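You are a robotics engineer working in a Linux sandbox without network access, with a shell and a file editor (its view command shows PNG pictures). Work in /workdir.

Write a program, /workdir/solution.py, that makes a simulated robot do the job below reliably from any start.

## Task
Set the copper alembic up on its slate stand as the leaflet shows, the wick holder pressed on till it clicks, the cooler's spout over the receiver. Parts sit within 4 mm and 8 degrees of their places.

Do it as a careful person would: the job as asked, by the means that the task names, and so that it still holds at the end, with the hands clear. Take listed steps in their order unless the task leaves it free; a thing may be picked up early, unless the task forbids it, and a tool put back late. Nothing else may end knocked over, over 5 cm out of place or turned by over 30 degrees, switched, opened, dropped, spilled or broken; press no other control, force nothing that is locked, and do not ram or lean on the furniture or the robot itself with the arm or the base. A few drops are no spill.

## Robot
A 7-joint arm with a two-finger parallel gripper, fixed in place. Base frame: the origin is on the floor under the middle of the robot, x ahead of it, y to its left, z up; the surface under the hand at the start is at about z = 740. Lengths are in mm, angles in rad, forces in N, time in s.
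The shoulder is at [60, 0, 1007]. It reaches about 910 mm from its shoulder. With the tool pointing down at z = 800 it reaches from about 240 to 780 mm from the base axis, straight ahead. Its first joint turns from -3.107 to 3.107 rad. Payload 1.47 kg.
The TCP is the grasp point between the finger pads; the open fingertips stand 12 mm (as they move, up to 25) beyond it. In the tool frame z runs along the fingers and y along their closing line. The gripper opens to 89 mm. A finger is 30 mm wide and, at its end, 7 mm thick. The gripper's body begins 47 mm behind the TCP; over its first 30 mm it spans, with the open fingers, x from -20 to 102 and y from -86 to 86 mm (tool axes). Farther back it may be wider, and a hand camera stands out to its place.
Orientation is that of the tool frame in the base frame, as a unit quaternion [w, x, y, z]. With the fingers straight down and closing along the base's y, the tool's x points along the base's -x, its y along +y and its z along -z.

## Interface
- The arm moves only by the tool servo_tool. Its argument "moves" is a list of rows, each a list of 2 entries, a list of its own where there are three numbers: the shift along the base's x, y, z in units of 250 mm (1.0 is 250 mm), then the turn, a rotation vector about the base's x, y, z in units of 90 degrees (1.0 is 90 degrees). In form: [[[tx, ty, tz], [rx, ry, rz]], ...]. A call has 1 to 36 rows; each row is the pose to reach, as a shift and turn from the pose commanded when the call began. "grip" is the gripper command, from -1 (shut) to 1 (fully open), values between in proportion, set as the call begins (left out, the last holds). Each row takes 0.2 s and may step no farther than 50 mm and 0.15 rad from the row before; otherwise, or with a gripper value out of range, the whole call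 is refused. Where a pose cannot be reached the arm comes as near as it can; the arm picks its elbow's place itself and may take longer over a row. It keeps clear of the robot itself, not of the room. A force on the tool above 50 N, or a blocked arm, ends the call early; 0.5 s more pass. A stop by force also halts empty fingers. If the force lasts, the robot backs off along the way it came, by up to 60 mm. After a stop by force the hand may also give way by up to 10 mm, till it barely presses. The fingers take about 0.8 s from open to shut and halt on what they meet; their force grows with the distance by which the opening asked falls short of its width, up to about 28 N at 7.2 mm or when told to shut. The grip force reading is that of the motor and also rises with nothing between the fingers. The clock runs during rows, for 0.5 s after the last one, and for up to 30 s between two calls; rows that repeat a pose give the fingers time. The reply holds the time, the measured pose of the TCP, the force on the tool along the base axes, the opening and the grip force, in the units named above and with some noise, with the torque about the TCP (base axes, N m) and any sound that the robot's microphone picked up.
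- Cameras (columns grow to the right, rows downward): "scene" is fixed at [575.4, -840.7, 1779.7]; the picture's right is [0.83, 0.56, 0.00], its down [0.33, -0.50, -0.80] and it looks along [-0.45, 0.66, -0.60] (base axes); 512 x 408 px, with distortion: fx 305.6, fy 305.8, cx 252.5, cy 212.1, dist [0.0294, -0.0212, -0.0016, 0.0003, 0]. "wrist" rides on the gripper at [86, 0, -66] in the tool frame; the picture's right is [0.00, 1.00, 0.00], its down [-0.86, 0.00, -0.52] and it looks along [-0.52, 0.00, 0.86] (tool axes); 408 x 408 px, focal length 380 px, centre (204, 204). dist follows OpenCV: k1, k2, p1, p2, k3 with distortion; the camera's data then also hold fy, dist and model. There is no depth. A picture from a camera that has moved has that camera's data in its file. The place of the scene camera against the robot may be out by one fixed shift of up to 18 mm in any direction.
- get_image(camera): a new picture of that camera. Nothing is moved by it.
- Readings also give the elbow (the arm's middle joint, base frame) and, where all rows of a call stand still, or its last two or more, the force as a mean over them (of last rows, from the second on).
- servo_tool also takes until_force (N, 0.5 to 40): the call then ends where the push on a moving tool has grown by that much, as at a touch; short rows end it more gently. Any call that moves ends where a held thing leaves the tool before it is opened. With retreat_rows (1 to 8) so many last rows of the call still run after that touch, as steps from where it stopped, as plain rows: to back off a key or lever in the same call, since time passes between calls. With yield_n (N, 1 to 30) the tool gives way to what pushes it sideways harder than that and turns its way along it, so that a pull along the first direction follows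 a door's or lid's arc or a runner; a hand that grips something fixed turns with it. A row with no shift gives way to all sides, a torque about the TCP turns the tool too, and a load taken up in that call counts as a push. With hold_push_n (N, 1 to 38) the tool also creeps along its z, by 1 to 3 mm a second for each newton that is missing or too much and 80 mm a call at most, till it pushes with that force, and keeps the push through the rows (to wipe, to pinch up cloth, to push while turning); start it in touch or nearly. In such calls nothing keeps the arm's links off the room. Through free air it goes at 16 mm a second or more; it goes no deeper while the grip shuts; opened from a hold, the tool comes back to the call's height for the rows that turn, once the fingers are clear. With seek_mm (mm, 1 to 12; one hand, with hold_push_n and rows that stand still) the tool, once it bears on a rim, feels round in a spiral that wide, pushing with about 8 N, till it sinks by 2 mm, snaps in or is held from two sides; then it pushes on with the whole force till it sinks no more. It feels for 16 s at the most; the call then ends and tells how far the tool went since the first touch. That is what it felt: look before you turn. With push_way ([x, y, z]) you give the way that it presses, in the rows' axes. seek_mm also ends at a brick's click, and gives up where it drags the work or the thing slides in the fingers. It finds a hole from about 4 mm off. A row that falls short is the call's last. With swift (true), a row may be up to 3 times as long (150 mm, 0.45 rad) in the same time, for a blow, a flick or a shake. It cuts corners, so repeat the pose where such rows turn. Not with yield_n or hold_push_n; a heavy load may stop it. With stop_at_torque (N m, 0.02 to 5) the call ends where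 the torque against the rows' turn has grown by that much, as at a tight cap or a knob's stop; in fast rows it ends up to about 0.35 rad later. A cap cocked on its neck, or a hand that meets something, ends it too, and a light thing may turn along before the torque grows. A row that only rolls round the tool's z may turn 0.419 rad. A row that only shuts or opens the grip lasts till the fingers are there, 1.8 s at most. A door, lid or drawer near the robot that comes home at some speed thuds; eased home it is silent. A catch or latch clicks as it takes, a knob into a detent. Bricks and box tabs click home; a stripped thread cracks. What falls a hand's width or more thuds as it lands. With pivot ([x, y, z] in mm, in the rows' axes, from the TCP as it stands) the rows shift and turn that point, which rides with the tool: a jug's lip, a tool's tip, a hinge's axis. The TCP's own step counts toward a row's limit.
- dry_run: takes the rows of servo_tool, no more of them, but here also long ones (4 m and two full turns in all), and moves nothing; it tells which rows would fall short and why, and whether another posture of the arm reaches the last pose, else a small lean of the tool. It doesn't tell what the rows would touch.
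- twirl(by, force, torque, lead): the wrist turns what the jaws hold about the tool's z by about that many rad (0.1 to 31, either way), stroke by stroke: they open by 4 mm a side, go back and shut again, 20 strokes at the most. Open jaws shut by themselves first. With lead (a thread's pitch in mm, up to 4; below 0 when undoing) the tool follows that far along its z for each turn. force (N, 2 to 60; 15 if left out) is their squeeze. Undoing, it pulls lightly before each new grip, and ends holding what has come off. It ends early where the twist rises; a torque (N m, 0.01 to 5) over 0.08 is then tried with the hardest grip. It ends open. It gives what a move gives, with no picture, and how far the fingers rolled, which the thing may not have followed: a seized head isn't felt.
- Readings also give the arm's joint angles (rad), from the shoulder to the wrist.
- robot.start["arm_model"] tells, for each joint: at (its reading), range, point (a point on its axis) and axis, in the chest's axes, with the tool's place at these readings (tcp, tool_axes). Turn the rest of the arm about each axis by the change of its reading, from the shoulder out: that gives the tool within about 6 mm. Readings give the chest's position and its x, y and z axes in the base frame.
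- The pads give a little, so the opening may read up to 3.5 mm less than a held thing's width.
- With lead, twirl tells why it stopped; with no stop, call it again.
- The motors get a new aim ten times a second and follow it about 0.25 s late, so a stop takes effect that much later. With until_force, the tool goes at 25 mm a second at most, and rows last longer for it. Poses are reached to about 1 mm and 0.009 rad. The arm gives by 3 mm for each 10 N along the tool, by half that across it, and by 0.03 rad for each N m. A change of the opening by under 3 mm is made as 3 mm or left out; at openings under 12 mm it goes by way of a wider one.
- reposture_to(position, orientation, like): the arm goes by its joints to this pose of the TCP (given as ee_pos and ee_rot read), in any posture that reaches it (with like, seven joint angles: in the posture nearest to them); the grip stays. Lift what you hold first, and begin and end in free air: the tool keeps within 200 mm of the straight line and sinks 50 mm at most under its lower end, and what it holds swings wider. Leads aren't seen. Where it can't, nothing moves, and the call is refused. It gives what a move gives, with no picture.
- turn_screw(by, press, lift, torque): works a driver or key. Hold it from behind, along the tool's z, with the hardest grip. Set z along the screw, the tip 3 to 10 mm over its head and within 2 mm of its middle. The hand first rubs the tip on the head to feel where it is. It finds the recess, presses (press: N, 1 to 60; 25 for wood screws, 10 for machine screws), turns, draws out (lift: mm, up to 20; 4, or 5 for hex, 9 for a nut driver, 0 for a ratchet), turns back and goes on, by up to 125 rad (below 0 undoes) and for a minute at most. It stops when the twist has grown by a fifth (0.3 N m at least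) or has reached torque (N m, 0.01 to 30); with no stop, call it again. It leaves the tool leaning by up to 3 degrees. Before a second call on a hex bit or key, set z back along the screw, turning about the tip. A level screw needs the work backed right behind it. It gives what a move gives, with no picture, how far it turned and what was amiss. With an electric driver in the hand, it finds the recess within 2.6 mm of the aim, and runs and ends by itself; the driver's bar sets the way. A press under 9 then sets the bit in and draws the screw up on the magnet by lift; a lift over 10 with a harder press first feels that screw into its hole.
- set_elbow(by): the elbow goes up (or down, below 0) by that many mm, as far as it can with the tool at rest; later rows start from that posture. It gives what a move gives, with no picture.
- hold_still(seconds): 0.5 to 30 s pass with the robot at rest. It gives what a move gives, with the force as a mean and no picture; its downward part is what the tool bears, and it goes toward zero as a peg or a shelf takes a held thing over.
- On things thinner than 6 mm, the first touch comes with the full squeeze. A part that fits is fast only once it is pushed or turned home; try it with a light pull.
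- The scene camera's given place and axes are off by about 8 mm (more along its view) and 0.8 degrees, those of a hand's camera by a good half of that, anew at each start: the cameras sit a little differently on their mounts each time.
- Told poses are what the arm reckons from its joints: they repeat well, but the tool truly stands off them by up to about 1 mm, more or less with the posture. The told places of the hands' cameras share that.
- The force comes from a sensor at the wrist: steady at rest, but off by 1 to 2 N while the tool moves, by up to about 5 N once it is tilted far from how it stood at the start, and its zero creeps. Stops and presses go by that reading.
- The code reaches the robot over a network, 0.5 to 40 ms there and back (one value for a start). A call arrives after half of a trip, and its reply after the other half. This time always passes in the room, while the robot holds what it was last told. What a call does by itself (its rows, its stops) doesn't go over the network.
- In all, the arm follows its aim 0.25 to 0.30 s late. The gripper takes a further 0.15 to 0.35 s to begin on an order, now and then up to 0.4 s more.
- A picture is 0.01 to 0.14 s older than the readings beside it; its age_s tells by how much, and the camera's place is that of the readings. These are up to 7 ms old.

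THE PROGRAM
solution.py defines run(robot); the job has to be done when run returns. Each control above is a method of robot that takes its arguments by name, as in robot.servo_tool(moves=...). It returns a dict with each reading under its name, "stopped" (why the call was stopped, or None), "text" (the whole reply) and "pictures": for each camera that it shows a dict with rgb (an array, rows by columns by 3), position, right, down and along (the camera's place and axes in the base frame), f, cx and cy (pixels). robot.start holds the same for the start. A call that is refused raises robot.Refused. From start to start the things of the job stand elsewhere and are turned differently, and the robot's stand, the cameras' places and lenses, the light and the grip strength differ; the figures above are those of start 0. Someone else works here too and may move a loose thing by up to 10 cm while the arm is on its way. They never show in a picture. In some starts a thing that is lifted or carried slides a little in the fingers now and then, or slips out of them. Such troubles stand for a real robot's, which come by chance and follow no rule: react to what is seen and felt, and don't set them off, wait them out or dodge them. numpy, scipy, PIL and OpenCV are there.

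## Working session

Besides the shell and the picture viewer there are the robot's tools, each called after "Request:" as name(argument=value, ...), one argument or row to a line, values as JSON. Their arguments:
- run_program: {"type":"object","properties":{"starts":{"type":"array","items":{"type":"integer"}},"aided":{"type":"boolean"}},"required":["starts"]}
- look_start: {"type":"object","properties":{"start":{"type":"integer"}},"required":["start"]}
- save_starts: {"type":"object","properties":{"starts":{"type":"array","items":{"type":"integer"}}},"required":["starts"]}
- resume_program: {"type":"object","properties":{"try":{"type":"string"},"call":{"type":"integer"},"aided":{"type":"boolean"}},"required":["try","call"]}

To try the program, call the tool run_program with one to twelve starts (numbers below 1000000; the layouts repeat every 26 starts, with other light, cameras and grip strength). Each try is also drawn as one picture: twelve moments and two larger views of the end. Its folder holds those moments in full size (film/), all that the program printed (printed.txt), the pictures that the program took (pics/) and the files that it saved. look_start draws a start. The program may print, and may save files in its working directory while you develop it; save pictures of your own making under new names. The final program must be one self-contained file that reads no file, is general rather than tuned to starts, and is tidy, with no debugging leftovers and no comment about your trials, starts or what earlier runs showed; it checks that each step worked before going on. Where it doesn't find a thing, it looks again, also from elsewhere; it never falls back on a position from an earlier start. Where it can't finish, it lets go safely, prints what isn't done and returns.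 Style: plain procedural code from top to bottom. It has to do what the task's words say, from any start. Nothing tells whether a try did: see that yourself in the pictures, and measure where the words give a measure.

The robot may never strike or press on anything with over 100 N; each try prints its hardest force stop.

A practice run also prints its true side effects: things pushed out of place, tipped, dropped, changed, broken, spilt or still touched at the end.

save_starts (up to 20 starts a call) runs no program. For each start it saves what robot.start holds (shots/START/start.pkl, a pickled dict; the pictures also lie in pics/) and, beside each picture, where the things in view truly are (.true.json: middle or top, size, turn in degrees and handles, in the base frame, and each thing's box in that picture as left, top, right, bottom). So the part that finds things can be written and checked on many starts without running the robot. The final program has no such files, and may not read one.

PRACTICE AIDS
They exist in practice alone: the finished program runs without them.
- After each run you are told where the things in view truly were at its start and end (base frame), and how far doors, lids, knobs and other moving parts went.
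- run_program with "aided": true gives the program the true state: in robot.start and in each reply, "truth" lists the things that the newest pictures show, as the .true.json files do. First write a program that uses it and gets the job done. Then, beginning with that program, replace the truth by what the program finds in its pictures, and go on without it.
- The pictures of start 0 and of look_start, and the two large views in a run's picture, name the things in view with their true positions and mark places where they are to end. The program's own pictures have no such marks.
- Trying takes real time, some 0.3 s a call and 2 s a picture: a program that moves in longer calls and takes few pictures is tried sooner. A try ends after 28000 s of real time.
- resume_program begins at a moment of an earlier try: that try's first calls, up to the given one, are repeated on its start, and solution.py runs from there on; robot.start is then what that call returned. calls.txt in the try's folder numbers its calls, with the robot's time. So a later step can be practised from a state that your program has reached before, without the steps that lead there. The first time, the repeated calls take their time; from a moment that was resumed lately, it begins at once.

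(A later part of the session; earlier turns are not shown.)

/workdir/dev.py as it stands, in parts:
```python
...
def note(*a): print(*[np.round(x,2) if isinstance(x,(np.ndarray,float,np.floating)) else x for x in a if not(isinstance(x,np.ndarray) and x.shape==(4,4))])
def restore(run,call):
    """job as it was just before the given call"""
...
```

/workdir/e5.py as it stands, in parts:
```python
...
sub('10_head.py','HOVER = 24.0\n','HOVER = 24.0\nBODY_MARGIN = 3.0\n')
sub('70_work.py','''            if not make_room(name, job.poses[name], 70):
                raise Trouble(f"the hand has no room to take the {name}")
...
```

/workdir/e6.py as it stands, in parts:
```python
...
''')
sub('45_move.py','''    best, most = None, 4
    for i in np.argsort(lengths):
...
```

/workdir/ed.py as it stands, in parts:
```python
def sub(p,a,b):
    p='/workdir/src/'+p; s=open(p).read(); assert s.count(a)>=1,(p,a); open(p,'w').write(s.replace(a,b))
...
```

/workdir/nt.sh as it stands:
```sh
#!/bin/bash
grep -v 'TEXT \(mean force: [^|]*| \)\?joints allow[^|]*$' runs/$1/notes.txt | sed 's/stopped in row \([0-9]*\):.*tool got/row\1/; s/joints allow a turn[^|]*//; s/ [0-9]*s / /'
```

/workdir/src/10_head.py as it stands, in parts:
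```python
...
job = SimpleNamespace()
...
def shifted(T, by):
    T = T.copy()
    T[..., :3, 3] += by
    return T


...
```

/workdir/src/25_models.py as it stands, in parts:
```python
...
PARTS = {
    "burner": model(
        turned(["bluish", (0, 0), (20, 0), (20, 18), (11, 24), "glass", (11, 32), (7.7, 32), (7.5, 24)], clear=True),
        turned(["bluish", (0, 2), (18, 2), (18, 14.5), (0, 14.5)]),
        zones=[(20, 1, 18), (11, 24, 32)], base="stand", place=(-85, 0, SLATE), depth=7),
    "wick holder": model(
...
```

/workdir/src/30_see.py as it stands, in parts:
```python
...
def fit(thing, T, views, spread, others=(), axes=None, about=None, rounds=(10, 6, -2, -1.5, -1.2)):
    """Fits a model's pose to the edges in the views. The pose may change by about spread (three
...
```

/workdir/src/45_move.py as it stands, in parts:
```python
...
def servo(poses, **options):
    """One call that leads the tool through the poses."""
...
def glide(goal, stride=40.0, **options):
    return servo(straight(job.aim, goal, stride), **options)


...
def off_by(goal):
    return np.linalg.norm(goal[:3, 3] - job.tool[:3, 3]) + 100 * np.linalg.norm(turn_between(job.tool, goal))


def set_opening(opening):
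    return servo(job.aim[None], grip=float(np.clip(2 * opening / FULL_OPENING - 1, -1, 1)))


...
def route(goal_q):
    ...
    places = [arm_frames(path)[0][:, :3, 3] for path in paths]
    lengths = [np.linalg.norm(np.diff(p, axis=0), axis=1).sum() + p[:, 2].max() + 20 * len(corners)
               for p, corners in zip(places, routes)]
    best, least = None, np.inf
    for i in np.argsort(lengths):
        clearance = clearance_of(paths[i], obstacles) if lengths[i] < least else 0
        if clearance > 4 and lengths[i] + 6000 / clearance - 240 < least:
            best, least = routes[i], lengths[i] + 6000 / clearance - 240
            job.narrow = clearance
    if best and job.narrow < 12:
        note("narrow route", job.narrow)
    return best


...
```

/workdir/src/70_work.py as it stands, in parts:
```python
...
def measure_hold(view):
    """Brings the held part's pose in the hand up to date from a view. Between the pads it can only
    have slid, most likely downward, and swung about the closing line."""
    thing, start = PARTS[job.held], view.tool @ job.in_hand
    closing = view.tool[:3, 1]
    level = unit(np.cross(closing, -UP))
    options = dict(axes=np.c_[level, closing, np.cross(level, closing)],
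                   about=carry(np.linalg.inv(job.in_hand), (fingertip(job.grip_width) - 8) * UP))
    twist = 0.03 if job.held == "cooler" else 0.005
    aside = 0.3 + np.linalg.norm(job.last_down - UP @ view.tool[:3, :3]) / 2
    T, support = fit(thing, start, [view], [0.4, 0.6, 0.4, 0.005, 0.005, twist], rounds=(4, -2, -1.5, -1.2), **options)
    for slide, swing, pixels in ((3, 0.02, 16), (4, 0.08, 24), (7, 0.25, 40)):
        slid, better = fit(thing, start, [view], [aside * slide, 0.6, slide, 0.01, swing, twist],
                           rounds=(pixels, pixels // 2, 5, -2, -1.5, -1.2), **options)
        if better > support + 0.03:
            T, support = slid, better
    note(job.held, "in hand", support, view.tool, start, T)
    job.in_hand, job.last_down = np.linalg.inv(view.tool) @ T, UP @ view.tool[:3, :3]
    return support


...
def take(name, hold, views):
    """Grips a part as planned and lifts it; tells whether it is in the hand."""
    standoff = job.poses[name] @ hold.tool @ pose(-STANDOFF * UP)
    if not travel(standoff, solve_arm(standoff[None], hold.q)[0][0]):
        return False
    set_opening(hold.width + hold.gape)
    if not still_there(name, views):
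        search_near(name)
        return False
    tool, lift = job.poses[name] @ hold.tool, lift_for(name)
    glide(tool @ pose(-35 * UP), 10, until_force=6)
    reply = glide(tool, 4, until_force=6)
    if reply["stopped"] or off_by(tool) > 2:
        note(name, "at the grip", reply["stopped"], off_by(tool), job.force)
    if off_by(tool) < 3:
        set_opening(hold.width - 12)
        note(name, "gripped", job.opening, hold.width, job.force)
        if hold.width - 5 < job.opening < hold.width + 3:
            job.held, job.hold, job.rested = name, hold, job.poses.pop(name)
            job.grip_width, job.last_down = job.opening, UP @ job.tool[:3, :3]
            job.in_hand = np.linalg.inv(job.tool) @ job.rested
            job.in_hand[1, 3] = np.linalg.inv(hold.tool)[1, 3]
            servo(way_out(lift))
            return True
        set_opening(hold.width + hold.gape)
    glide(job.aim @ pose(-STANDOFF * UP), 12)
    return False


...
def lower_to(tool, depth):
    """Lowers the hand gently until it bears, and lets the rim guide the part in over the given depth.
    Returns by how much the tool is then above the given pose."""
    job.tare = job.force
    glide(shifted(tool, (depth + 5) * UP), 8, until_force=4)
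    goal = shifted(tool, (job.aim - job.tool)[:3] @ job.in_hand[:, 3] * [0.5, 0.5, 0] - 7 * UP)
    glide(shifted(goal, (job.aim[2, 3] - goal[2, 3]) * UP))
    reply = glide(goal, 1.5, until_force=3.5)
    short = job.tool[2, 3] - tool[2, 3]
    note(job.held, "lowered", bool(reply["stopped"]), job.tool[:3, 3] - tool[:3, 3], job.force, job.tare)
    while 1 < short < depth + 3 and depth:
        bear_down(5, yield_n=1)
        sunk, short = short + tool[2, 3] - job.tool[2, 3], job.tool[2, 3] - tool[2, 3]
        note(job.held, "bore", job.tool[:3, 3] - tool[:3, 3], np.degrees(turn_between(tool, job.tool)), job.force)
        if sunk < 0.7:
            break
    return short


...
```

```bash
cd /workdir && cat src/50_look.py src/60_plan.py; cat devtail.py
```

```text
# ---------------------------------------------------------------- looking

def take_view():
    return make_view(job.robot.get_image(camera="wrist")["pictures"]["wrist"])


def look_around(point, distance, slants, subject=None, toward=None):
    """Views of a point from different sides, one for each wished slant (degrees off the vertical), as far
    as the arm can take them. Only the subject may stand in the line of sight."""
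    slant, heading, roll, scale = combinations(np.radians([10, 21, 32, 44, 56]), np.arange(12) * np.pi / 6,
                                               np.arange(8) * np.pi / 4, [1, 1.3, 1.7])
    cameras = (pose(point, leaning(slant, heading)) @ pose((scale * distance)[:, None] * UP)
               @ pose(turn=(heading + roll)[:, None] * UP) @ pose(turn=[np.pi, 0, 0]))
    tools = cameras @ np.linalg.inv(job.mount)
    lean = angle_between(tools[:, :3, 2], -UP)
    kept = np.flatnonzero((lean < 1.0) & clear_of_robot(tools))
    q, reached = solve_arm(tools[kept])
    kept, q = kept[reached], q[reached]
    obstacles = others_than()
    room = np.minimum(hand_room(tools[kept], FULL_OPENING, obstacles), load_room(tools[kept], obstacles))
    free = (room > 25) & (arm_room(q, obstacles) > 10)
    kept, q = kept[free], q[free]
    sight = point + unit(cameras[kept, None, :3, 3] - point) * np.arange(25, 180, 8)[:, None]
    hidden = distance_to(sight, hiders(subject)).min(1, initial=99) < 8 if subject else 0
    cost = 2.5 * (scale[kept] - 1) + 0.6 * lean[kept] + 2.0 * hidden
    if toward is not None:
        cost += 0.5 * (1 - np.cos(heading[kept] - toward))
    views = []
    for wished in np.radians(slants):
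        ranking = cost + 2.2 * np.abs(slant[kept] - wished) + 0.08 * np.abs(q - job.q).sum(1)
        for i in np.argsort(ranking)[:5]:
            if travel(tools[kept[i]], q[i]):
                if not job.held and job.opening < FULL_OPENING - 4:
                    set_opening(FULL_OPENING)
                views.append(take_view())
                apart = np.abs(np.angle(np.exp(1j * (heading[kept] - heading[kept[i]]))))
                cost += 2.2 * np.maximum(1 - apart / 1.9, 0) ** 1.5
                break
    if not views:
        raise Trouble("the arm can't bring the camera to where it has to look")
    return views


def stand_seen_near(point):
    """Looks down on a point from the robot's side; returns the stand's pose if the picture shows it."""
    views = look_around(point, 560, [21], toward=np.arctan2(*(job.shoulder - point)[1::-1]))
    x, y, heading = combinations(*[np.arange(-260, 261, 13)] * 2, np.radians(np.arange(0, 180, 7.5)))
    slate, contrast = find_slab(STAND, pose(point + np.c_[x, y, 0 * x], heading[:, None] * UP), views, -1)
    fits = [fit(STAND, T, views, [4, 4, 8, 0, 0, 0.02]) for T in slate @ spins(2)]
    stand, support = max(fits, key=lambda found: found[1])
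    return stand if contrast > 0.4 and support > 0.29 else None


def sweep_for_stand():
    """Looks over the table, ever farther to both sides of the hand, until the stand is in view and is seen
    again in a picture aimed at it."""
    ahead = np.arctan2(*(job.tool[:3, 3] - job.shoulder)[1::-1])
    level = (TABLE_Z + BOARD_THICKNESS) * UP
    for distance, turn in zip(*combinations([560, 430, 690], [0, 0.5, -0.5, 1.0, -1.0, 1.5, -1.5])):
        way = np.array([np.cos(ahead + turn), np.sin(ahead + turn), 0])
        stand = stand_seen_near(job.shoulder * [1, 1, 0] + distance * way + level)
        if stand is not None:
            stand = stand_seen_near(stand[:3, 3] * [1, 1, 0] + level)
        if stand is not None:
            return stand
    raise Trouble("the slate stand is nowhere to be seen")


def measure_stand(stand, views, rounds):
    """Fits the stand, the board and the camera's seat on the hand to the views."""
    views = [view for view in views if views_of(stand[:3, 3], [view], 20, 1)]
    stand, = calibrate([(STAND, stand, views, [5, 5, 6, 0, 0, 0.02])], rounds)
    for view in views:
        view.open = open_pixels(view)
    board = fit(BOARD, stand, views, [4, 4, 0, 0, 0, 0.015])[0]
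    job.poses.update(stand=stand, board=board, posts=board)
    return stand


def find_leaflet(views):
    """Notes where the leaflet stands behind the board; tells whether it is seen."""
    u, v, turn = combinations(np.arange(-300, 301, 15), np.arange(130, 341, 12), np.radians(np.arange(-28, 29, 4)))
    poses = (job.poses["board"] @ pose(np.c_[u, v, 0 * u - BOARD_THICKNESS], turn[:, None] * UP)
             @ pose(turn=[LEAFLET_SLOPE, 0, 0]))
    leaflet, contrast = find_slab(LEAFLET, poses, views, 1)
    if contrast > 0.4:
        job.poses["leaflet"] = leaflet
    return contrast > 0.4


def slate_colour(views):
    points = carry(job.poses["stand"], np.stack(combinations(np.arange(-130, 131, 10), [-45, 45], [SLATE]), 1))
    pixels = [project(view, points)[0] for view in views]
    return np.median(np.concatenate([sample(v.rgb, p)[sample(v.open, p) > 0] for v, p in zip(views, pixels)]), 0)


def measure_surroundings(stand, views):
    """From a first guess at the stand's pose: measures the stand and the camera, and finds the leaflet."""
    stand = measure_stand(stand, views, (14, 10, 6, 4, -2, -1.5))
    for along in (0, -150, 150):
        views += look_around(carry(stand, [along, 200, 30]), 560, [32], toward=heading_of(stand) - np.pi / 2)
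        if find_leaflet(views):
            break
    job.table = TABLE_Z + 140
    close = look_around(carry(stand, [-60, 0, 30]), 230, [32, 21, 32])
    close += look_around(carry(stand, [50, 0, 70]), 190, [32, 10, 44])
    stand = measure_stand(stand, views + close, (6, -2, -1.5, -1.2, -1))
    support = fit(STAND, stand, close, np.zeros(6), rounds=())[1]
    note("stand support", support)
    if support < 0.3:
        raise Trouble("what looked like the stand doesn't from close by")


def survey():
    """Looks the whole table over: the stand, the leaflet, what is in its place already and the loose parts."""
    kept = ["stand", "board", "posts", "leaflet", *job.seated] if job.seated else []
    job.poses = {name: T for name, T in job.poses.items() if name in kept}
    job.table = TABLE_Z + (140 if job.seated else 230)
    stand = job.poses["stand"] if job.seated else sweep_for_stand()
    views = []
    for along in (330, 110, -110, -330):
        views += look_around(carry(stand, [along, 15, 15]), 400, [32, 32, 32])
    if not job.seated:
        measure_surroundings(stand, views)
        stand = job.poses["stand"]
    check_seats()
    job.table, job.slate_colour = stand[2, 3] - BOARD_THICKNESS, slate_colour(views)
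    find_parts([name for name in PARTS if name not in job.poses], views, stand[:3, 3], 700)
    due = next((name for name in PARTS if name not in job.seated), None)
    if due and due not in job.poses and check_seat(due):
        job.seated.append(due)
    corners = [(-400, 200, 10), (400, 200, 10), (-200, -130, 10), (200, -130, 10), (-450, -50, 10), (450, -50, 10)]
    middles = [(-20, 0, 200), (0, 170, 10), (0, -100, 10)]
    for point in carry(stand, middles + corners if due == "pipe" else corners + middles):
        missing = [name for name in PARTS if name not in job.poses]
        if missing:
            find_parts(missing, look_around(point, 360, [44, 32, 44]), point, 260)
    job.poses.setdefault("pipe", job.poses["posts"] @ PIPE_ON_BOARD)
    note("surveyed", job.seated, [name for name in THINGS if name not in job.poses])


def search_near(name):
    """Looks for a part round about where it was."""
    middle = carry(job.poses[name], PARTS[name].middle)
    find_parts([name], look_around(middle, 340, [32, 44, 32]), middle, 200)
    note(name, "searched", job.poses.get(name))


def locate(name):
    """Looks closely at a loose part, and round about if it isn't where it was. Notes its pose and
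    returns the views."""
    thing = PARTS[name]
    for _ in range(3):
        if name not in job.poses:
            break
        known = job.poses[name]
        middle = carry(known, thing.middle)
        views = look_around(middle, 150 + thing.size, [32, 44, 21] if tilt_of(known) > 1 else [32, 32], name)
        del job.poses[name]
        paint(views)
        offers = pipe_offers(views) if name == "pipe" else offers_at(middle, [name], views)
        offers = [offer(name, known, views)] + [found for found in offers if has_room(name, found[2])]
        merit, _, T = max(offers, key=lambda found: found[0])
        note(name, "located", merit, T)
        job.poses[name] = T if merit > LIKELY else known
        if merit > LIKELY:
            return views
        search_near(name)
    raise Trouble(f"the {name} isn't to be found")


def place_of(name):
    """The pose that a part is to have, on its base as that was last seen."""
    thing, stand = PARTS[name], job.poses["stand"]
    if name == "pipe":
        short, long = job.poses["dome"][:3, 3], job.poses["coil"][:3, 3]
        middle = (short + long) / 2 * [1, 1, 0] + (long[2] + thing.place[2]) * UP
        return pose(middle, np.arctan2(*(long - short)[1::-1]) * UP)
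    return pose(job.poses[thing.base][:3, 3], heading_of(stand) * UP) @ pose(thing.place)


def fit_at(name, place, views):
    """A part's pose and edge support, fitted from its place and from poses raised and cocked there."""
    thing, others = PARTS[name], hiders(name)
    spread = np.array([2, 2, 3.5, 0.05, 0.05, 0.08 * (name in KEYED)])
    best = fit(thing, place, views, spread / 3, others, axes=place[:3, :3], rounds=(4, -2, -1.5, -1.2))
    leans = leaning(np.r_[0, 0, [min(6 / thing.size, 0.35)] * 6], np.arange(8) * np.pi / 3)
    raised = min(thing.depth, 12) * np.r_[0, 1, [0.6] * 6]
    for start in place @ pose(raised[:, None] * UP, leans):
        found = fit(thing, start, views, spread, others, axes=place[:3, :3])
        if found[1] > best[1] + 0.015:
            best = found
    return best


def check_seat(name):
    """Looks closely and tells whether a part sits well in its place; notes its pose if it is thereabouts."""
    thing, place = PARTS[name], place_of(name)
    views = look_around(carry(place, thing.middle * (1 if name == "pipe" else 1.6)), 150 + thing.size, [32, 44], name)
    job.poses.pop(name, None)
    T, support = fit_at(name, place, views)
    off = carry(np.linalg.inv(place), T[:3, 3])
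    turned = np.degrees(angle_between(T[:3, 0], place[:3, 0])) if name in KEYED else 0
    note(name, "checked", support, off, tilt_of(T), turned)
    if support < (0.35 if name == "wick holder" and not job.clicked else 0.25):
        return False
    if np.hypot(*off[:2]) > 4 or abs(off[2]) > 2.5 or tilt_of(T) > 5 or turned > 5:
        job.poses[name] = T
        return False
    level = pose(T[:3, 3] * [1, 1, 0] + place[2, 3] * UP, heading_of(T) * UP)
    job.poses[name] = fit(thing, level, views, [1, 1, 0.2, 0.003, 0.003, 0.02], hiders(name), rounds=(-1.5, -1))[0]
    return True


def check_seats():
    """Checks again, from the top down, the parts that were in their places. One that bears a well seated part,
    or is shut in by it, can't have left its own place."""
    for name in reversed(PARTS):
        above = [other for other in PARTS if PARTS[other].base == name] + ["pipe"] * (name == "dome")
        if name in job.seated and not {*above} & {*job.seated} and COVERS.get(name) not in job.poses:
            if not check_seat(name):
                job.seated.remove(name)
# ---------------------------------------------------------------- planning grips

def zone_holds(thing, radius, low, high):
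    """Tool poses, in the part's frame, that put the pads on a zone; with what each costs."""
    slant, level, across, deep = combinations(np.radians(np.arange(0, 136, 11.25)), np.linspace(low + 1.5, high - 1.5, 8),
                                              [0, -5, 5, -10, 10], [0, 3, 6, 10, 15])
    tip = fingertip(2 * radius)
    tools = (pose(level[:, None] * UP, (np.pi + slant)[:, None] * [0, 1, 0])
             @ pose(np.c_[across, 0 * deep, deep - tip]))
    heights = np.linspace(low, high, 60)
    x, _, z = np.moveaxis(carry(np.linalg.inv(tools), heights[:, None] * UP), -1, 0)
    on_pads = (np.abs(x) < 14.5) & (z < tip - 0.3) & (z > tip - 27)
    contact = on_pads.mean(1) * (high - low)
    centre = (on_pads * heights).sum(1) / np.maximum(on_pads.sum(1), 1)
    beyond = tip - (on_pads * z).sum(1) / np.maximum(on_pads.sum(1), 1)
    cost = (1.2 * np.maximum(1 - contact / 18, 0) + 0.02 * np.abs(across) + 0.15 * np.maximum(6 - beyond, 0)
            + 0.008 * np.abs(centre - thing.middle[2]) * np.sin(slant))
    cost[(contact < 5.3) | (hand_room(tools @ pose(0.5 * UP), 2 * radius + 2.4, [(thing, pose())], False) < 0.7)] = np.inf
    best = cost.reshape(13, 8, 25).argmin(1)
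    chosen = (np.arange(13)[:, None] * 200 + best * 25 + np.arange(25)).ravel()
    chosen = chosen[np.isfinite(cost[chosen])]
    return np.r_[tools[chosen], tools[chosen] @ spins(2)[1]], np.tile(cost[chosen], 2)


def pipe_holds():
    """Tool poses, in the pipe's frame, all round its straight stretches; with what each costs. The best is
    from above, near its middle, with the camera toward the long leg. In the shallowest ones, for a pipe
    that lies flat, the pads' corners reach no farther than the tube does."""
    frames = np.r_[PIPE_SLANT @ pose(np.array([[20], [41], [62], [83]]) * UP), [PIPE_LEG @ pose(16 * UP)]]
    frame, roll, slant, deep, side = combinations(range(5), range(24), np.radians(np.arange(-45, 46, 15)), [0, 7, 12],
                                                  [0, 1])
    cost = 0.3 * np.abs(frame - 1) + 0.1 * (12 - deep)
    deep = np.where(deep, deep, (4.2 - 15 * np.abs(np.sin(slant))) / np.cos(slant))
    tools = (frames[frame] @ spins(24)[roll] @ pose(turn=(np.pi / 2 + slant)[:, None] * [0, 1, 0])
             @ pose((deep - fingertip(2 * PIPE_RADIUS))[:, None] * UP) @ spins(2)[side])
    downward = tools[:, 2, 2] < 0.02
    return tools[downward], (cost + 1.5 * (tools[:, 0, 0] < -0.1))[downward]


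@functools.cache
def holds_of(name):
    """The ways to hold a part: the tool's pose in the part's frame, the width between the pads, how much wider
    the fingers stand while they come and go, and a cost."""
    thing, holds = PARTS[name], []
    zones = [(zone[0], *zone_holds(thing, *zone)) for zone in thing.zones]
    for radius, tools, costs in zones or [(PIPE_RADIUS, *pipe_holds())]:
        for gape, extra in ((17, 0), (9, 0.5)):
            room = np.min([hand_room(tools @ pose(-back * UP), 2 * radius + gape, [(thing, pose())], False)
                           for back in (0, 14, 30, STANDOFF)], 0)
            holds += [SimpleNamespace(tool=tool, width=2 * radius, gape=gape, cost=cost + extra)
                      for tool, cost in zip(tools[room > 1], costs[room > 1])]
    return holds


def lean_cost(tools):
    return (angle_between(tools[..., :3, 2], -UP) / 0.75) ** 2


def tight_cost(room):
    """What it costs to come so near to things; plans keep a margin that a loaded hand may use up."""
    return np.where(room > (0.1 if job.held else 1.0), 1.2 * np.maximum(1 - room / 8, 0) ** 2, np.inf)


def least_costs(tools, opening, obstacles):
    """For each row of tool poses, about the least that one of them can cost."""
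    cost = lean_cost(tools)
    cost[cost > 5] = np.inf
    kept = np.isfinite(cost)
    cost[kept] += tight_cost(hand_room(tools[kept], opening, obstacles, roughly=True))
    return cost.min(1)


def stance_costs(tools, hold, obstacles, rise):
    """For tool poses at which a part is taken or set down: a cost, endless where the hand has no room or the
    arm doesn't reach on the way to and from it; and the joint angles."""
    cost, joints = np.full(len(tools), np.inf), np.zeros((len(tools), 7))
    opened = np.stack([tools @ pose(-back * UP) for back in (0, 14, 30, STANDOFF)])
    raised = np.stack([shifted(tools, share * rise * UP) for share in (0, 0.3, 0.6, 1)])
    kept = np.flatnonzero((lean_cost(tools) < 5) & clear_of_robot(tools))
    room = np.full(len(tools), np.inf)
    for poses, opening in ((opened[:1], hold.width + hold.gape), (raised, hold.width), (opened[1:], hold.width + hold.gape)):
        room[kept] = np.minimum(room[kept], hand_room(poses[:, kept], opening, obstacles).min(0))
        kept = kept[np.isfinite(tight_cost(room[kept]))]
    if len(kept) == 0:
        return cost, joints
    q, reached = solve_arm(tools[kept])
    for ends in (opened[-1], raised[-1]):
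        reached &= solve_arm(ends[kept], q)[1]
    reached &= arm_room(q, obstacles) > 0
    awkward = (np.maximum(0.95 - q[:, 3], 0) + 2 * np.maximum(0.45 - np.abs(q[:, 5]), 0)
               + np.maximum(np.abs(q[:, 6]) - 2.4, 0) + 0.1 * np.abs(q[:, 4]) + 0.02 * np.abs(q[:, 6]))
    total = lean_cost(tools[kept]) + tight_cost(room[kept]) + awkward
    cost[kept], joints[kept] = np.where(reached, total, np.inf), q
    return cost, joints


def turns_of(name):
    """The turns about its axis in which a part may be taken."""
    return spins(1 if name == "pipe" else 24)


def rise_for(name):
    """How far above its place a part is well clear of its socket and of what it shuts in."""
    return SHUTS_IN.get(name, PARTS[name].depth) + HOVER


def lift_for(name):
    """How far a part is lifted when it is taken: out of its socket, if it may be in one."""
    raised = job.poses[name][2, 3] > job.poses["stand"][2, 3] + SLATE - 4
    return max(45, raised * rise_for(name))


def obstacles_near(point, *left_out):
    return [(thing, T) for thing, T in others_than(*left_out)
            if np.linalg.norm(carry(T, thing.middle) - point) < thing.size + 520]


def plan_grip(name, place, steepest=180):
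    """The cheapest way to take a part from where it is so that it can be set at the place, if one is given,
    with the hand at most so many degrees off the part's axis. Returns the hold, turned as it is to be taken,
    with the joint angles and the whole cost; or None."""
    T, turns = job.poses[name], turns_of(name)
    if name not in KEYED:
        T = T @ pose(turn=np.arctan2(T[2, 1], T[2, 0]) * UP)
    here = obstacles_near(T[:3, 3], name)
    there = [] if place is None else obstacles_near(place[:3, 3], name)
    ranked = []
    for width, gape in {(hold.width, hold.gape) for hold in holds_of(name)}:
        holds = [h for h in holds_of(name) if (h.width, h.gape) == (width, gape) and 180 - tilt_of(h.tool) <= steepest]
        tools = np.reshape([hold.tool for hold in holds], (-1, 1, 4, 4))
        least = least_costs(T @ turns @ tools, width + gape, here)
        if place is not None:
            least += 1.3 * least_costs(place @ turns[::3] @ tools, width, there)
        ranked += [(bound + hold.cost, hold) for bound, hold in zip(least, holds)]
    best, tried = None, []
    for least, hold in sorted(ranked, key=lambda pair: pair[0]):
        if least > (best.cost - 0.2 if best else 12):
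            break
        tried.append((hold.width, hold.gape, *hold.tool[:3, 0].round(2)))
        if tried.count(tried[-1]) > (3 if best else 10):
            continue
        tools = T @ turns @ hold.tool
        cost, q = stance_costs(tools, hold, here, lift_for(name))
        cost += hold.cost + 2 * np.abs(tools[:, 2, 1])
        if place is not None and np.isfinite(cost).any():
            setting = 1.3 * stance_costs(place @ turns @ hold.tool, hold, there, rise_for(name))[0]
            cost += setting if name in KEYED else setting.min()
        i = cost.argmin()
        if cost[i] < (best.cost if best else np.inf):
            best = SimpleNamespace(tool=np.linalg.inv(job.poses[name]) @ tools[i], width=hold.width, gape=hold.gape,
                                   q=q[i], cost=cost[i])
    return best


def choose_grip(name, is_next):
    """A hold for the part, and whether it serves to set it in its place, which only the next part needs.
    Where the hand would have to lean far there, the part is rather stood up on a free spot first."""
    hold = is_next and plan_grip(name, place_of(name), 50)
    if hold:
        return hold, True
    for spot in free_spots(name)[:2] if tilt_of(job.poses[name]) > 5 and name != "pipe" else ():
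        hold = plan_grip(name, pose(spot))
        if hold:
            return hold, False
    hold = is_next and plan_grip(name, place_of(name), 92)
    return (hold, True) if hold else (plan_grip(name, None), False)


def free_spots(name):
    """A few roomy and well reached places on the flat of the board or the table, the best first."""
    size = PARTS[name].size
    u, v = combinations(np.arange(-420, 421, 20), np.arange(-110, 191, 20))
    spots = carry(job.poses["board"], np.c_[u, v, 0 * u])
    spots[:, 2] = ground_under(spots)
    around = ground_under(spots[:, None] + carry(spins(10), [size + 8, 0, 0]))
    things = others_than(name, "board")
    room = np.min([distance_to(spots + height * UP, things, False) for height in (10, 50, 100)], 0) - size
    reach = np.linalg.norm((spots - job.shoulder)[:, :2], axis=1)
    merit = (np.minimum(room, 90) - 0.25 * np.maximum(np.abs(reach - 540) - 60, 0)
             - 0.15 * np.maximum(MAST[0] + 350 - spots[:, 0], 0))
    merit[(np.ptp(around, axis=1) > 1) | (room < 15)] = -np.inf
    chosen = []
    while len(chosen) < 4 and np.isfinite(merit.max()):
        chosen.append(spots[merit.argmax()])
        merit[np.linalg.norm(spots - chosen[-1], axis=1) < 90] = -np.inf
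    return chosen


class _Log:
    def __init__(self, robot):
        self._r = robot; self.start = robot.start; self.Refused = robot.Refused; self.log = [('start', {}, robot.start)]
    def __getattr__(self, name):
        f = getattr(self._r, name)
        def call(**kw):
            try: r = f(**kw)
            except self._r.Refused as e:
                self.log.append((name, kw, {'refused': str(e), 'text': 'REFUSED ' + str(e)})); note('REFUSED', name, str(e)[:150]); raise
            import copy
            state = {k: copy.deepcopy(getattr(job, k, None)) for k in ('poses', 'held', 'in_hand', 'mount_error', 'table', 'seated', 'slate_colour', 'grip_width', 'hold', 'rested', 'last_down')}
            self.log.append((name, kw, {**r, 'state': state, 'pictures': {k: v for k, v in r.get('pictures', {}).items() if name == 'get_image'}}))
            if r.get('stopped') and 'until_force' not in kw: note('STOPPED', name, r['stopped'])
            extra = [l for l in r['text'].split('\n') if l.split(':')[0] not in ('clock', 'ee_pos', 'ee_rot', 'wrist_force', 'moment', 'opening', 'grasp_force', 'joint angles', 'elbow', 'chest position', 'chest axes', 'taken', 'mean force') and not l.startswith('joints allow')]
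            if extra and name != 'get_image' and (not r.get('stopped') or any(w in r['text'] for w in ('heard',))): note('TEXT', ' | '.join(extra)[:300])
            return r
        return call
_notes = []
def _fmt(a):
    if isinstance(a, np.ndarray) and a.shape == (4, 4): return '<%s t%.1f>' % (_fmt(a[:3, 3]), tilt_of(a))
    if isinstance(a, (np.ndarray, list, tuple)): return '[' + ' '.join(_fmt(x) for x in a) + ']'
    if isinstance(a, (float, np.floating)): return '%.2f' % a if abs(a) < 5 else '%.1f' % a
    return str(a)[:160].replace('\n', '|')
def note(*a):
    import time
    if len(a) > 1 and isinstance(a[1], str) and a[1] == 'in hand':
        tool, start, T = a[3:]
        a = a[:3] + ((T[:3, 3] - start[:3, 3]) @ tool[:3, :3], np.degrees(turn_between(start, T) @ tool[:3, :3]))
    _notes.append('%d %ds ' % (len(job.robot.log) - 1, time.process_time()) + ' '.join(_fmt(x) for x in a))
    open('notes.txt', 'a').write(_notes[-1] + '\n')
_run = run
def run(robot):
    import pickle
    L = _Log(robot)
    try: _run(L)
    except Exception:
        import traceback
        open('notes.txt', 'a').write(traceback.format_exc()); print('CRASH')
    finally: pickle.dump(L.log, open('log.pkl', 'wb'))
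```

```bash
cd /workdir && ./nt.sh 036_start43 | grep -n -i -E "pipe|TROUBLE" | cut -c1-220
```

```text
109:371 pipe located 1.01 <[544.7 481.3 755.8] t0.5>
110:371 pipe plan True 0.09 9.6 17 <[547.5 477.3 865.8] t179.5> <[5.2 0.00 109.9] t180.0>
111:375 pipe before the grip 0.43 0.41 <[544.8 481.5 755.5] t0.5>
112:378 pipe gripped 10.1 9.6 [-0.40 -0.80 -0.20]
113:380 pipe in hand 0.40 [0.56 0.62 2.82] [-0.25 0.26 -0.03]
114:385 pipe in hand 0.37 [0.01 0.01 0.02] [0.02 -0.00 0.01]
115:385 pipe base seen 0.42 [0.59 0.08 -0.00]
116:389 pipe lowered True [-0.19 -0.04 9.6] [-0.50 -0.80 0.40] [-0.50 -0.70 -0.60]
117:390 pipe bore [-0.19 -0.04 9.5] [0.12 -0.07 -0.39] [-1.00 -1.40 4.20]
118:394 pipe in hand 0.37 [0.17 -0.16 0.02] [-0.00 0.05 0.03]
119:394 pipe base seen 0.40 [0.52 -0.02 -0.00]
120:398 pipe lowered True [0.24 0.53 9.6] [-0.30 -0.80 0.30] [-0.30 -0.90 -0.50]
121:399 pipe bore [0.24 0.53 9.5] [0.08 -0.11 0.20] [-0.80 -1.40 3.90]
122:403 pipe in hand 0.37 [0.50 -0.03 0.07] [-0.05 0.15 0.07]
123:403 pipe base seen 0.41 [0.48 0.23 -0.00]
124:407 pipe lowered True [-0.80 -0.09 9.3] [-0.70 -1.10 0.30] [-0.60 -0.90 -0.70]
125:408 pipe bore [-0.60 -0.09 9.3] [0.09 -0.12 0.13] [-1.10 -1.20 2.90]
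126:412 pipe in hand 0.35 [0.06 0.08 0.03] [-0.06 0.01 0.02]
127:412 pipe base seen 0.39 [0.71 0.65 -0.00]
128:416 pipe lowered True [0.82 -0.70 9.6] [-0.20 -1.40 0.50] [0.00 -1.10 -0.80]
129:417 pipe bore [0.82 -0.90 9.6] [0.11 0.38 0.11] [-0.30 -1.80 3.30]
130:421 pipe in hand 0.38 [0.02 0.28 -0.03] [-0.21 0.00 0.06]
131:421 pipe base seen 0.42 [0.83 0.81 0.00]
132:425 pipe lowered True [0.29 -0.09 9.3] [0.50 -1.30 0.60] [-0.30 -1.00 -0.70]
133:426 pipe bore [0.19 -0.09 9.3] [0.38 -0.27 0.04] [0.10 -1.70 4.20]
134:430 pipe in hand 0.37 [0.21 -0.03 0.04] [-0.04 0.06 -0.04]
135:430 pipe base seen 0.41 [-0.05 0.91 0.00]
136:434 pipe lowered True [-0.79 -0.07 9.0] [-0.10 -0.70 0.40] [-0.10 -0.70 0.10]
137:435 pipe bore [-0.69 0.13 9.0] [0.20 -0.24 -0.42] [-0.30 -1.00 4.20]
138:438 TROUBLE the pipe didn't go into its place
139:443 pipe in hand 0.39 [-0.20 -0.60 -0.00] [0.08 -0.07 -0.07]
140:446 pipe lowered True [0.38 -0.61 8.9] [0.30 -0.80 0.60] [-0.20 -0.90 -0.50]
141:449 pipe in hand 0.39 [0.05 0.59 0.02] [-0.27 0.01 0.21]
142:452 pipe lowered True [0.55 -0.48 8.8] [0.60 -0.70 0.40] [-0.30 -0.90 -0.40]
147:507 pipe located 0.97 <[543.9 482.2 754.2] t0.4>
148:507 pipe plan True 0.08 9.6 17 <[546.9 478.3 864.2] t179.6> <[5.2 0.00 109.9] t180.0>
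149:511 pipe before the grip 0.43 0.43 <[544.0 482.3 753.9] t0.4>
150:514 pipe gripped 10.1 9.6 [-0.30 -1.00 0.40]
151:516 pipe in hand 0.39 [-0.20 -0.05 -0.04] [-0.16 -0.07 0.08]
152:521 pipe in hand 0.39 [-0.15 0.10 -0.01] [-0.04 -0.04 0.02]
153:521 pipe base seen 0.41 [-0.48 -0.02 0.00]
154:525 pipe lowered True [0.11 0.18 -1.42] [-0.40 -1.00 0.70] [-0.40 -0.90 -0.20]
155:533 pipe checked 0.41 [0.17 0.16 -0.84] 0.16 0.02
156:537 pipe checked 0.40 [0.30 0.47 0.33] 0.37 0.20
```

```bash
cd /workdir && cat nt.sh nb.sh ed.py; ls; ls runs 2>/dev/null | tail -30; cat dev.py; cat show.py | head -50
```

```text
#!/bin/bash
grep -v 'TEXT \(mean force: [^|]*| \)\?joints allow[^|]*$' runs/$1/notes.txt | sed 's/stopped in row \([0-9]*\):.*tool got/row\1/; s/joints allow a turn[^|]*//; s/ [0-9]*s / /'
#!/bin/bash
# brief notes: only what is unusual
/workdir/nt.sh $1 | python3 -c "
import sys,re
for l in sys.stdin:
    l=l.rstrip(); n=[float(x) for x in re.findall(r'-?\d+\.?\d*',l)]
    if ' in hand ' in l and n[1]>.28 and max(map(abs,n[2:]))<.8: continue
    if ' base seen ' in l and n[1]>.25 and max(map(abs,n[2:]))<.9: continue
    if ' gripped ' in l and abs(n[1]-n[2])<1.3: continue
    if ' before the grip ' in l and n[1]>.3 and n[2]<n[1]+.03: continue
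    if ' located ' in l and n[1]>.85 and n[-1]<1: continue
    if ' lowered ' in l and n[3]<1.6 and 'True' in l: continue
    if ' checked ' in l and n[1]>.28 and max(map(abs,n[2:5]))<1.6 and n[5]<2 and n[6]<3: continue
    if ' plan True ' in l and n[7]>160 and n[-1]>160: continue
    if 'heard: snap' in l and 'thud' not in l: continue
    print(l[:170])
"
def sub(p,a,b):
    p='/workdir/src/'+p; s=open(p).read(); assert s.count(a)>=1,(p,a); open(p,'w').write(s.replace(a,b))
def redo(p,name,new):
    import re
    p='/workdir/src/'+p; s=open(p).read()
    m=re.search(r'^(@functools.cache\n)?def '+name+r'\(.*?(?=^\S|\Z)'.replace('.*?','[^\n]*\n.*?'),s,re.S|re.M); assert m,(p,name)
    open(p,'w').write((s[:m.start()]+(new.strip('\n')+'\n\n\n' if new.strip() else '')+s[m.end():]).rstrip('\n')+'\n')
acc.py
base.py
build.sh
calls.py
collect_body.py
crops.py
dev.py
devtail.py
e1.py
e2.py
e3.py
e4.py
e5.py
e6.py
e7.py
ed.py
fs1.py
gt.py
mk.sh
mosaic.py
nb.sh
nt.sh
p1.py
p2.py
p3.py
p4.py
pic.py
pics
runs
shapefit.py
shots
show.py
solution.py
src
start0
t1.py
t10.py
t11.py
t2.py
t3.py
t4.py
t5.py
t6.py
t7.py
t8.py
t9.py
tab.py
testfind.py
v
x1.py
x_drop.py
x_holder.py
x_pipe.py
x_res.py
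z.py
029_start30
029_start37
029_start39
029_start41
029_start7
030_start0
030_start1
030_start2
030_start4
030_start5
030_start6
030_start7
030_start8
031_start29
032_start29
033_start30
034_start38
035_start41
036_start42
036_start43
036_start44
036_start45
036_start46
036_start48
036_start49
036_start53
036_start55
036_start57
036_start60
036_start61
import pickle,glob,time,sys,re
def _src(pat): return ''.join(open(f).read() for f in sorted(glob.glob('/workdir/src/'+pat)))
exec(compile(_src('*.py'),'all','exec'))
def load(run,only=None):
    L=job.log=pickle.load(open(f'/workdir/runs/{run}/log.pkl','rb')); d=L[0][2]
    job.arm=SimpleNamespace(**{k:np.array(v,float) for k,v in d['arm_model'].items()}); job.arm.axis=unit(job.arm.axis)
    job.chest=pose(d['chest position']); job.shoulder=carry(job.chest,job.arm.point[0])
    job.held=None; job.margin=3; job.clicked=False; job.seated=[]; take_readings(d); job.mount_error=np.eye(4)
    job.mount=np.linalg.inv(job.tool)@told_pose(d['pictures']['wrist'])
    V=[];T={}
    for i,(n,k,r) in enumerate(L):
        if 'ee_pos' in r: take_readings(r)
        for t in r.get('truth',[]):
            if 'size' in t: T.setdefault(t['name'].split()[-1],t)
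        if n=='get_image' and 'wrist' in r['pictures'] and (only is None or only(i)):
            job.mount_error=r.get('state',{}).get('mount_error',np.eye(4)); v=make_view(r['pictures']['wrist']); v.state=r.get('state'); v.name=r.get('name'); v.truth={t['name'].split()[-1]:t for t in r.get('truth',[])}; v.call=i; V.append(v)
    return V,T
def remask(V):
    for v in V: v.open=open_pixels(v)
def overlay(view,things,centre=None,half=None,size=500,dots=True):
    if centre is None: u,s=np.array([203.5,203.5]),204
    else: u,z=project(view,np.array(centre,float)); s=half*view.f/z
    k=size/(2*s); M=np.array([[1/k,0,u[0]-s],[0,1/k,u[1]-s]])
    im=cv2.warpAffine((view.rgb[:,:,::-1]**0.75*255).astype('u1'),M,(size,size),flags=cv2.INTER_CUBIC|cv2.WARP_INVERSE_MAP)
    for m,T in things:
        e=edge_evidence(m,T,view,(),2,3000)
        for p in (e.pixels-u+s)*k: cv2.circle(im,(int(p[0]*8),int(p[1]*8)),8,(255,255,0),-1,cv2.LINE_AA,3)
    return im
def grid(ims,n,path='/workdir/v/a.png'):
    ims=list(ims); ims+=[ims[0]*0]*(-len(ims)%n); cv2.imwrite(path,np.vstack([np.hstack(ims[i:i+n]) for i in range(0,len(ims),n)]))
def mk(*pieces,middle=(0,0,0)): return SimpleNamespace(pieces=list(pieces),middle=np.array(middle,float))
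np.set_printoptions(precision=2,suppress=True,linewidth=170)
def accumulate(views,T,rmax,z0,z1,step=0.25,n=72,sector=None):
    r,z=np.meshgrid(np.arange(0.5,rmax,step),np.arange(z1,z0,-step))
    a=np.arange(n)*2*np.pi/n
    if sector: a=np.linspace(*sector,n)
    tot=np.zeros(r.shape);cnt=np.zeros(r.shape)
    for v in views:
        for t in a:
            P=carry(T,np.stack([r*np.cos(t),r*np.sin(t),z],-1).reshape(-1,3)); w=T[:3,:3]@[-np.sin(t),np.cos(t),0]
            p,_=project(v,P); p2,_=project(v,P+0.1*w); d=unit(p2-p).astype('f4')
            ok=sample(v.open,p)>0
            ax,dn=sample(v.across,p),sample(v.downward,p)
            c=np.linalg.norm(ax*d[:,1:]-dn*d[:,:1],axis=1); l=np.linalg.norm(ax*d[:,:1]+dn*d[:,1:],axis=1)
            s=np.maximum(c-1.0*l,0); s=s/(s+0.06)
            tot+=(s*ok).reshape(r.shape);cnt+=ok.reshape(r.shape)
    return tot/(cnt+1)
def show_acc(A,rmax,z0,z1,step=0.25,k=3,outline=None,g=1.5):
    im=cv2.resize((np.clip(A/A.max(),0,1)**g*255).astype('u1'),None,fx=k,fy=k,interpolation=cv2.INTER_CUBIC)
    im=cv2.applyColorMap(im,cv2.COLORMAP_INFERNO)
    X=lambda r:int(((r-0.5)/step+0.5)*k); Y=lambda z:int(((z1-z)/step+0.5)*k)
    o=im.copy()
    for r in range(5,int(rmax),5): cv2.line(o,(X(r),0),(X(r),5000),(255,255,255),1)
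    for z in range(int(np.ceil(z0/5)*5),int(z1),5): cv2.line(o,(0,Y(z)),(5000,Y(z)),(255,255,255),1)
    im=cv2.addWeighted(im,.75,o,.25,0)
    for r in range(5,int(rmax),5): cv2.putText(im,str(r),(X(r)-8,12),0,.4,(255,255,255))
    for z in range(int(np.ceil(z0/5)*5),int(z1),5): cv2.putText(im,str(z),(0,Y(z)+4),0,.4,(255,255,255))
    for ol in outline or []:
        cv2.polylines(im,[np.array([(X(r),Y(z)) for r,z in ol])],False,(255,255,0),1,cv2.LINE_AA)
    return im
def peaks(A,z1,step=0.25,n=8):
    m=(A==ndimage.maximum_filter(A,5)); i,j=np.nonzero(m); o=np.argsort(-A[i,j])[:n]
    return [(float(0.5+j[k]*step),float(z1-i[k]*step),round(float(A[i[k],j[k]]),2)) for k in o]
def hcat(ims,path='/workdir/v/a.png'):
    h=max(i.shape[0] for i in ims); cv2.imwrite(path,np.hstack([np.pad(i,((0,h-i.shape[0]),(0,4),(0,0))) for i in ims]))
def shape_gain(build,P,pts_local,gain_local):
    m=build(**P); cols=[]
    best=np.full(len(pts_local),1e9); info=np.zeros((len(pts_local),3))
    for k,s in enumerate(m.pieces):
        if s.kind=='turned':
            l=pts_local-s.at; rz=np.c_[np.hypot(l[:,0],l[:,1]),l[:,2]]
            for i in range(len(s.corners)-1):
                a,b=s.corners[i],s.corners[i+1]; t=np.clip((rz-a)@(b-a)/((b-a)@(b-a)),0,1); d=np.linalg.norm(rz-a-t[:,None]*(b-a),axis=1)
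                u=d<best-1e-6; best[u]=d[u]; info[u]=np.c_[0*t+k,0*t+i,t][u]
        elif s.kind=='slab':
            d=np.sort(np.minimum(abs(pts_local-s.low),abs(pts_local-s.high)),1)[:,1]; u=d<best-1e-6; best[u]=d[u]; info[u]=[k,0,0]
        else:
            D=np.linalg.norm(pts_local[:,None]-s.centres,axis=2); d=abs(D.min(1)-s.radius); u=d<best-1e-6; best[u]=d[u]; info[u]=np.c_[0*d+k,0*d,D.argmin(1)/(len(s.centres)-1)][u]
    for key in P:
        m2=build(**{**P,key:P[key]+0.01}); d=np.zeros_like(pts_local)
        for k,(s,s2) in enumerate(zip(m.pieces,m2.pieces)):
            u=info[:,0]==k; p=pts_local[u]
            if s.kind=='turned':
                i=info[u,1].astype(int); t=info[u,2:]; dc=s2.corners-s.corners; e=dc[i]*(1-t)+dc[i+1]*t
                d[u]=unit((p-s.at)*[1,1,0])*e[:,:1]+UP*e[:,1:]+(s2.at-s.at)
            elif s.kind=='slab':
                d[u]=(abs(p-s.low)<.01)*(s2.low-s.low)+(abs(p-s.high)<.01)*(s2.high-s.high)
            else:
                if len(s.centres)!=len(s2.centres): continue
                i=np.rint(info[u,2]*(len(s.centres)-1)).astype(int)
                d[u]=s2.centres[i]-s.centres[i]+unit(p-s.centres[i])*(s2.radius-s.radius)
        cols.append((d*gain_local).sum(1)/0.01)
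    return np.stack(cols,1)
def fit_shape(build,P,sets,free_mount=False,pose_spread=(4,4,1e-3,1e-4,1e-4,.02),widths=(2,1.5,1.2,1,1,.8),pspread=1.0):
    """sets: list of [T,views,mount_error,(pose_spread)]"""
    P=dict(P); P0=dict(P); n=len(P)
    for w in widths:
        m=build(**P); St=[];G=[]
        for j,S in enumerate(sets):
            T,views=S[:2]; job.mount_error=S[2]
            for v in views:
                e=edge_evidence(m,T,v,(),4,2000); c=camera_of(v)
                if len(e.points)==0: continue
                g=np.zeros((len(e.points),n+12*len(sets)))
                g[:,:n]=shape_gain(build,P,carry(np.linalg.inv(T),e.points),e.gain@T[:3,:3])
                g[:,n+12*j:n+12*j+6]=rigid_gain(e,T[:3,3])
                g[:,n+12*j+6:n+12*j+12]=-rigid_gain(e,c[:3,3])@np.kron(np.eye(2),c[:3,:3])
                St.append(e.strength);G.append(g)
        St=np.concatenate(St);G=np.concatenate(G)
        sp=np.r_[[pspread]*n,np.concatenate([np.r_[S[3] if len(S)>3 else pose_spread,([4]*3+[.008]*3) if free_mount else [1e-5]*6] for S in sets])]
        home=np.zeros(len(sp)); home[:n]=[P0[k]-P[k] for k in P]
        st=least_squares(St,G,sp,home,w)
        for k,key in enumerate(P): P[key]+=st[k]
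        for j,S in enumerate(sets):
            s=st[n+12*j:n+12*j+12]; S[0]=nudged(S[0],s[:6],S[0][:3,3]); S[2]=S[2]@pose(s[6:9],s[9:])
    print('support',round(edge_support(St),3),{k:round(float(v),2) for k,v in P.items()})
    return P
def setup(run):
    g=pickle.load(open('/workdir/v/gt.pkl','rb'))[run]
    V,T=load(run); job.mount_error=g['me']; remask(V); S=g['stand']; job.table=S[2,3]-12
    job.poses={'stand':S,'board':S,'posts':S,'pipe':g['pipe'],'leaflet':g['leaflet']}
    P=carry(S,np.stack(combinations(np.arange(-130,131,10),[-45,45],[SLATE]),1))
    job.slate_colour=np.median(np.concatenate([sample(v.rgb,project(v,P)[0])[sample(v.open,project(v,P)[0])>0] for v in V if v.name=='stand']),0)
    return V,T,g
def colour_view(v):
    c=np.maximum(colour_maps(v).astype('f4'),0)@np.array([[1,.3,0],[1,1,0],[1,0,1],[0,.4,1],[.5,.5,.5]],'f4')
    return SimpleNamespace(**{**v.__dict__,'rgb':c.clip(0,1)})
def note(*a): print(*[np.round(x,2) if isinstance(x,(np.ndarray,float,np.floating)) else x for x in a if not(isinstance(x,np.ndarray) and x.shape==(4,4))])
def restore(run,call):
    """job as it was just before the given call"""
    V,T=load(run,lambda i:call-12<=i<call); L=job.log
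    job.held=None
    for n,k,r in L[:call]:
        if 'ee_pos' in r: take_readings(r)
    s=L[min(call,len(L)-1)][2].get('state') or L[call-1][2]['state']
    for k,v in s.items(): setattr(job,k,v)
    return V
# show.py run call... : pictures with the state as it was after the following call
exec(open('/workdir/dev.py').read())
C=list(map(int,sys.argv[2:])); V,T=load(sys.argv[1],lambda i:any(c<=i<c+8 for c in C)); W={v.call:v for v in V}; ims=[]
for c in map(int,sys.argv[2:]):
    v=W[min(k for k in W if k>=c)]; s=next((r['state'] for n,k,r in job.log[v.call+1:] if 'state' in r),v.state); job.mount_error=s['mount_error']
    th=[(THINGS[n],X) for n,X in s['poses'].items() if n not in('board','leaflet')]+([(PARTS[s['held']],v.tool@s['in_hand'])] if s['held'] else [])
    im=overlay(v,[],size=600); k=600/408
    for m,X in th:
        e=edge_evidence(m,X,v,[o for o in th if o[0] is not m],2,500)
        for p in (e.pixels+.5)*k: cv2.circle(im,(int(p[0]*8),int(p[1]*8)),7,(255,255,0),-1,cv2.LINE_AA,3)
    cv2.putText(im,str(v.call),(5,20),0,.7,(0,0,255),2); ims.append(im)
grid(ims,min(3,len(ims)))
```

```bash
cd /workdir && cat > t12.py <<'E'
exec(open('/workdir/dev.py').read())
for call in (380,385,430,516,521):
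    V=restore('036_start43',call+1); v=V[-1]
    s=job.log[call][2]['state']; 
    base=job.log[379 if call<500 else 515][2]['state']['in_hand']
    th=PARTS['pipe']; T0=v.tool@base
    print(call,v.call)
    rows=[]
    for dz in (-3,0,3,6,9,12,14,16,19):
        row=[]
        for dx in (-6,-3,0,3,6):
            S=shifted(T0,v.tool[:3,:3]@[dx,0,dz])
            T,sup=fit(th,S,[v],[0.5,0.6,0.5,.005,.005,.005],axes=v.tool[:3,:3],rounds=(-2,-1.5,-1.2))
            row.append(sup)
        print(dz,np.round(row,3))
E
OMP_NUM_THREADS=1 python3 t12.py
```

```text
380 380
-3 [0.3  0.28 0.3  0.25 0.22]
0 [0.31 0.3  0.38 0.27 0.23]
3 [0.33 0.34 0.4  0.3  0.25]
6 [0.31 0.34 0.38 0.31 0.25]
9 [0.3  0.33 0.38 0.29 0.27]
12 [0.3  0.32 0.36 0.28 0.28]
14 [0.28 0.31 0.34 0.28 0.27]
16 [0.27 0.3  0.34 0.27 0.27]
19 [0.28 0.3  0.31 0.25 0.27]
385 385
-3 [0.33 0.28 0.32 0.27 0.28]
0 [0.34 0.32 0.39 0.29 0.29]
3 [0.33 0.34 0.37 0.32 0.3 ]
6 [0.32 0.34 0.39 0.32 0.31]
9 [0.31 0.32 0.39 0.31 0.31]
12 [0.3  0.31 0.34 0.29 0.32]
14 [0.29 0.31 0.33 0.28 0.31]
16 [0.29 0.3  0.3  0.28 0.3 ]
19 [0.29 0.3  0.31 0.28 0.3 ]
430 430
-3 [0.32 0.28 0.3  0.26 0.3 ]
0 [0.33 0.3  0.34 0.25 0.3 ]
3 [0.34 0.31 0.34 0.28 0.33]
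6 [0.33 0.32 0.33 0.31 0.33]
9 [0.3  0.31 0.34 0.32 0.33]
12 [0.29 0.3  0.3  0.32 0.32]
14 [0.27 0.29 0.32 0.3  0.3 ]
16 [0.26 0.29 0.32 0.28 0.31]
19 [0.26 0.29 0.31 0.28 0.29]
516 516
-3 [0.31 0.33 0.4  0.32 0.28]
0 [0.29 0.32 0.39 0.29 0.27]
3 [0.29 0.33 0.36 0.28 0.26]
6 [0.28 0.29 0.33 0.26 0.26]
9 [0.27 0.3  0.32 0.26 0.25]
12 [0.24 0.29 0.3  0.25 0.23]
14 [0.23 0.28 0.27 0.22 0.24]
16 [0.25 0.27 0.24 0.2  0.24]
19 [0.23 0.25 0.23 0.19 0.21]
521 521
-3 [0.32 0.33 0.36 0.31 0.31]
0 [0.29 0.32 0.37 0.3  0.33]
3 [0.28 0.32 0.33 0.28 0.32]
6 [0.24 0.28 0.3  0.29 0.3 ]
9 [0.25 0.25 0.33 0.27 0.29]
12 [0.26 0.27 0.3  0.26 0.29]
14 [0.25 0.27 0.29 0.23 0.25]
16 [0.25 0.27 0.27 0.19 0.27]
19 [0.24 0.26 0.25 0.23 0.24]
```

```bash
cd /workdir && cp -r src v/src_036 && python3 - <<'E'
exec(open('ed.py').read())
sub('45_move.py','''            job.narrow = clearance
    if best and job.narrow < 12:
        note("narrow route", job.narrow)
''','')
sub('45_move.py','    return servo(job.aim[None], grip=','    servo(job.aim[None], grip=')
sub('70_work.py','''    reply = glide(tool, 4, until_force=6)
    if reply["stopped"] or off_by(tool) > 2:
        note(name, "at the grip", reply["stopped"], off_by(tool), job.force)
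''','''    glide(tool, 4, until_force=6)
''')
sub('70_work.py','    reply = glide(goal, 1.5, until_force=3.5)\n','    glide(goal, 1.5, until_force=3.5)\n')
sub('70_work.py','"lowered", bool(reply["stopped"]), ','"lowered", True, ')
sub('70_work.py','''UP @ view.tool[:3, :3]
    return support
''','''UP @ view.tool[:3, :3]
''')
E
grep -n "measure_hold\|set_opening(" src/*.py; awk 'length>120{print FILENAME": "FNR": "length": "$0}' src/*.py; python3 -m pyflakes --version
```

```text
src/45_move.py:67:def set_opening(opening):
src/50_look.py:34:                    set_opening(FULL_OPENING)
src/70_work.py:3:def measure_hold(view):
src/70_work.py:62:    set_opening(hold.width + hold.gape)
src/70_work.py:70:        set_opening(hold.width - 12)
src/70_work.py:79:        set_opening(hold.width + hold.gape)
src/70_work.py:116:    set_opening(job.hold.width + job.hold.gape)
src/70_work.py:141:        set_opening(straddle.width)
src/70_work.py:179:    measure_hold(take_view())
src/70_work.py:184:        measure_hold(view)
src/70_work.py:218:            measure_hold(take_view())
src/40_arm.py: 100: 121:         balls = balls[edges | (balls[:, 3] > 20) | (np.abs(balls[:, 0]) > 30) | (np.abs(balls[:, 1]) > opening / 2 + 30)]
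src/60_plan.py: 5: 122:     slant, level, across, deep = combinations(np.radians(np.arange(0, 136, 11.25)), np.linspace(low + 1.5, high - 1.5, 8),
src/60_plan.py: 18: 122:     cost[(contact < 5.3) | (hand_room(tools @ pose(0.5 * UP), 2 * radius + 2.4, [(thing, pose())], False) < 0.7)] = np.inf
src/60_plan.py: 81: 125:     for poses, opening in ((opened[:1], hold.width + hold.gape), (raised, hold.width), (opened[1:], hold.width + hold.gape)):
src/70_work.py: 155: 123:     T, support = fit(THINGS[base], job.poses[base], [view], [0.8, 0.8, 0.1, 0, 0, 0.002], others, rounds=(5, -2, -1.5, -1))
python3.13: No module named pyflakes
```

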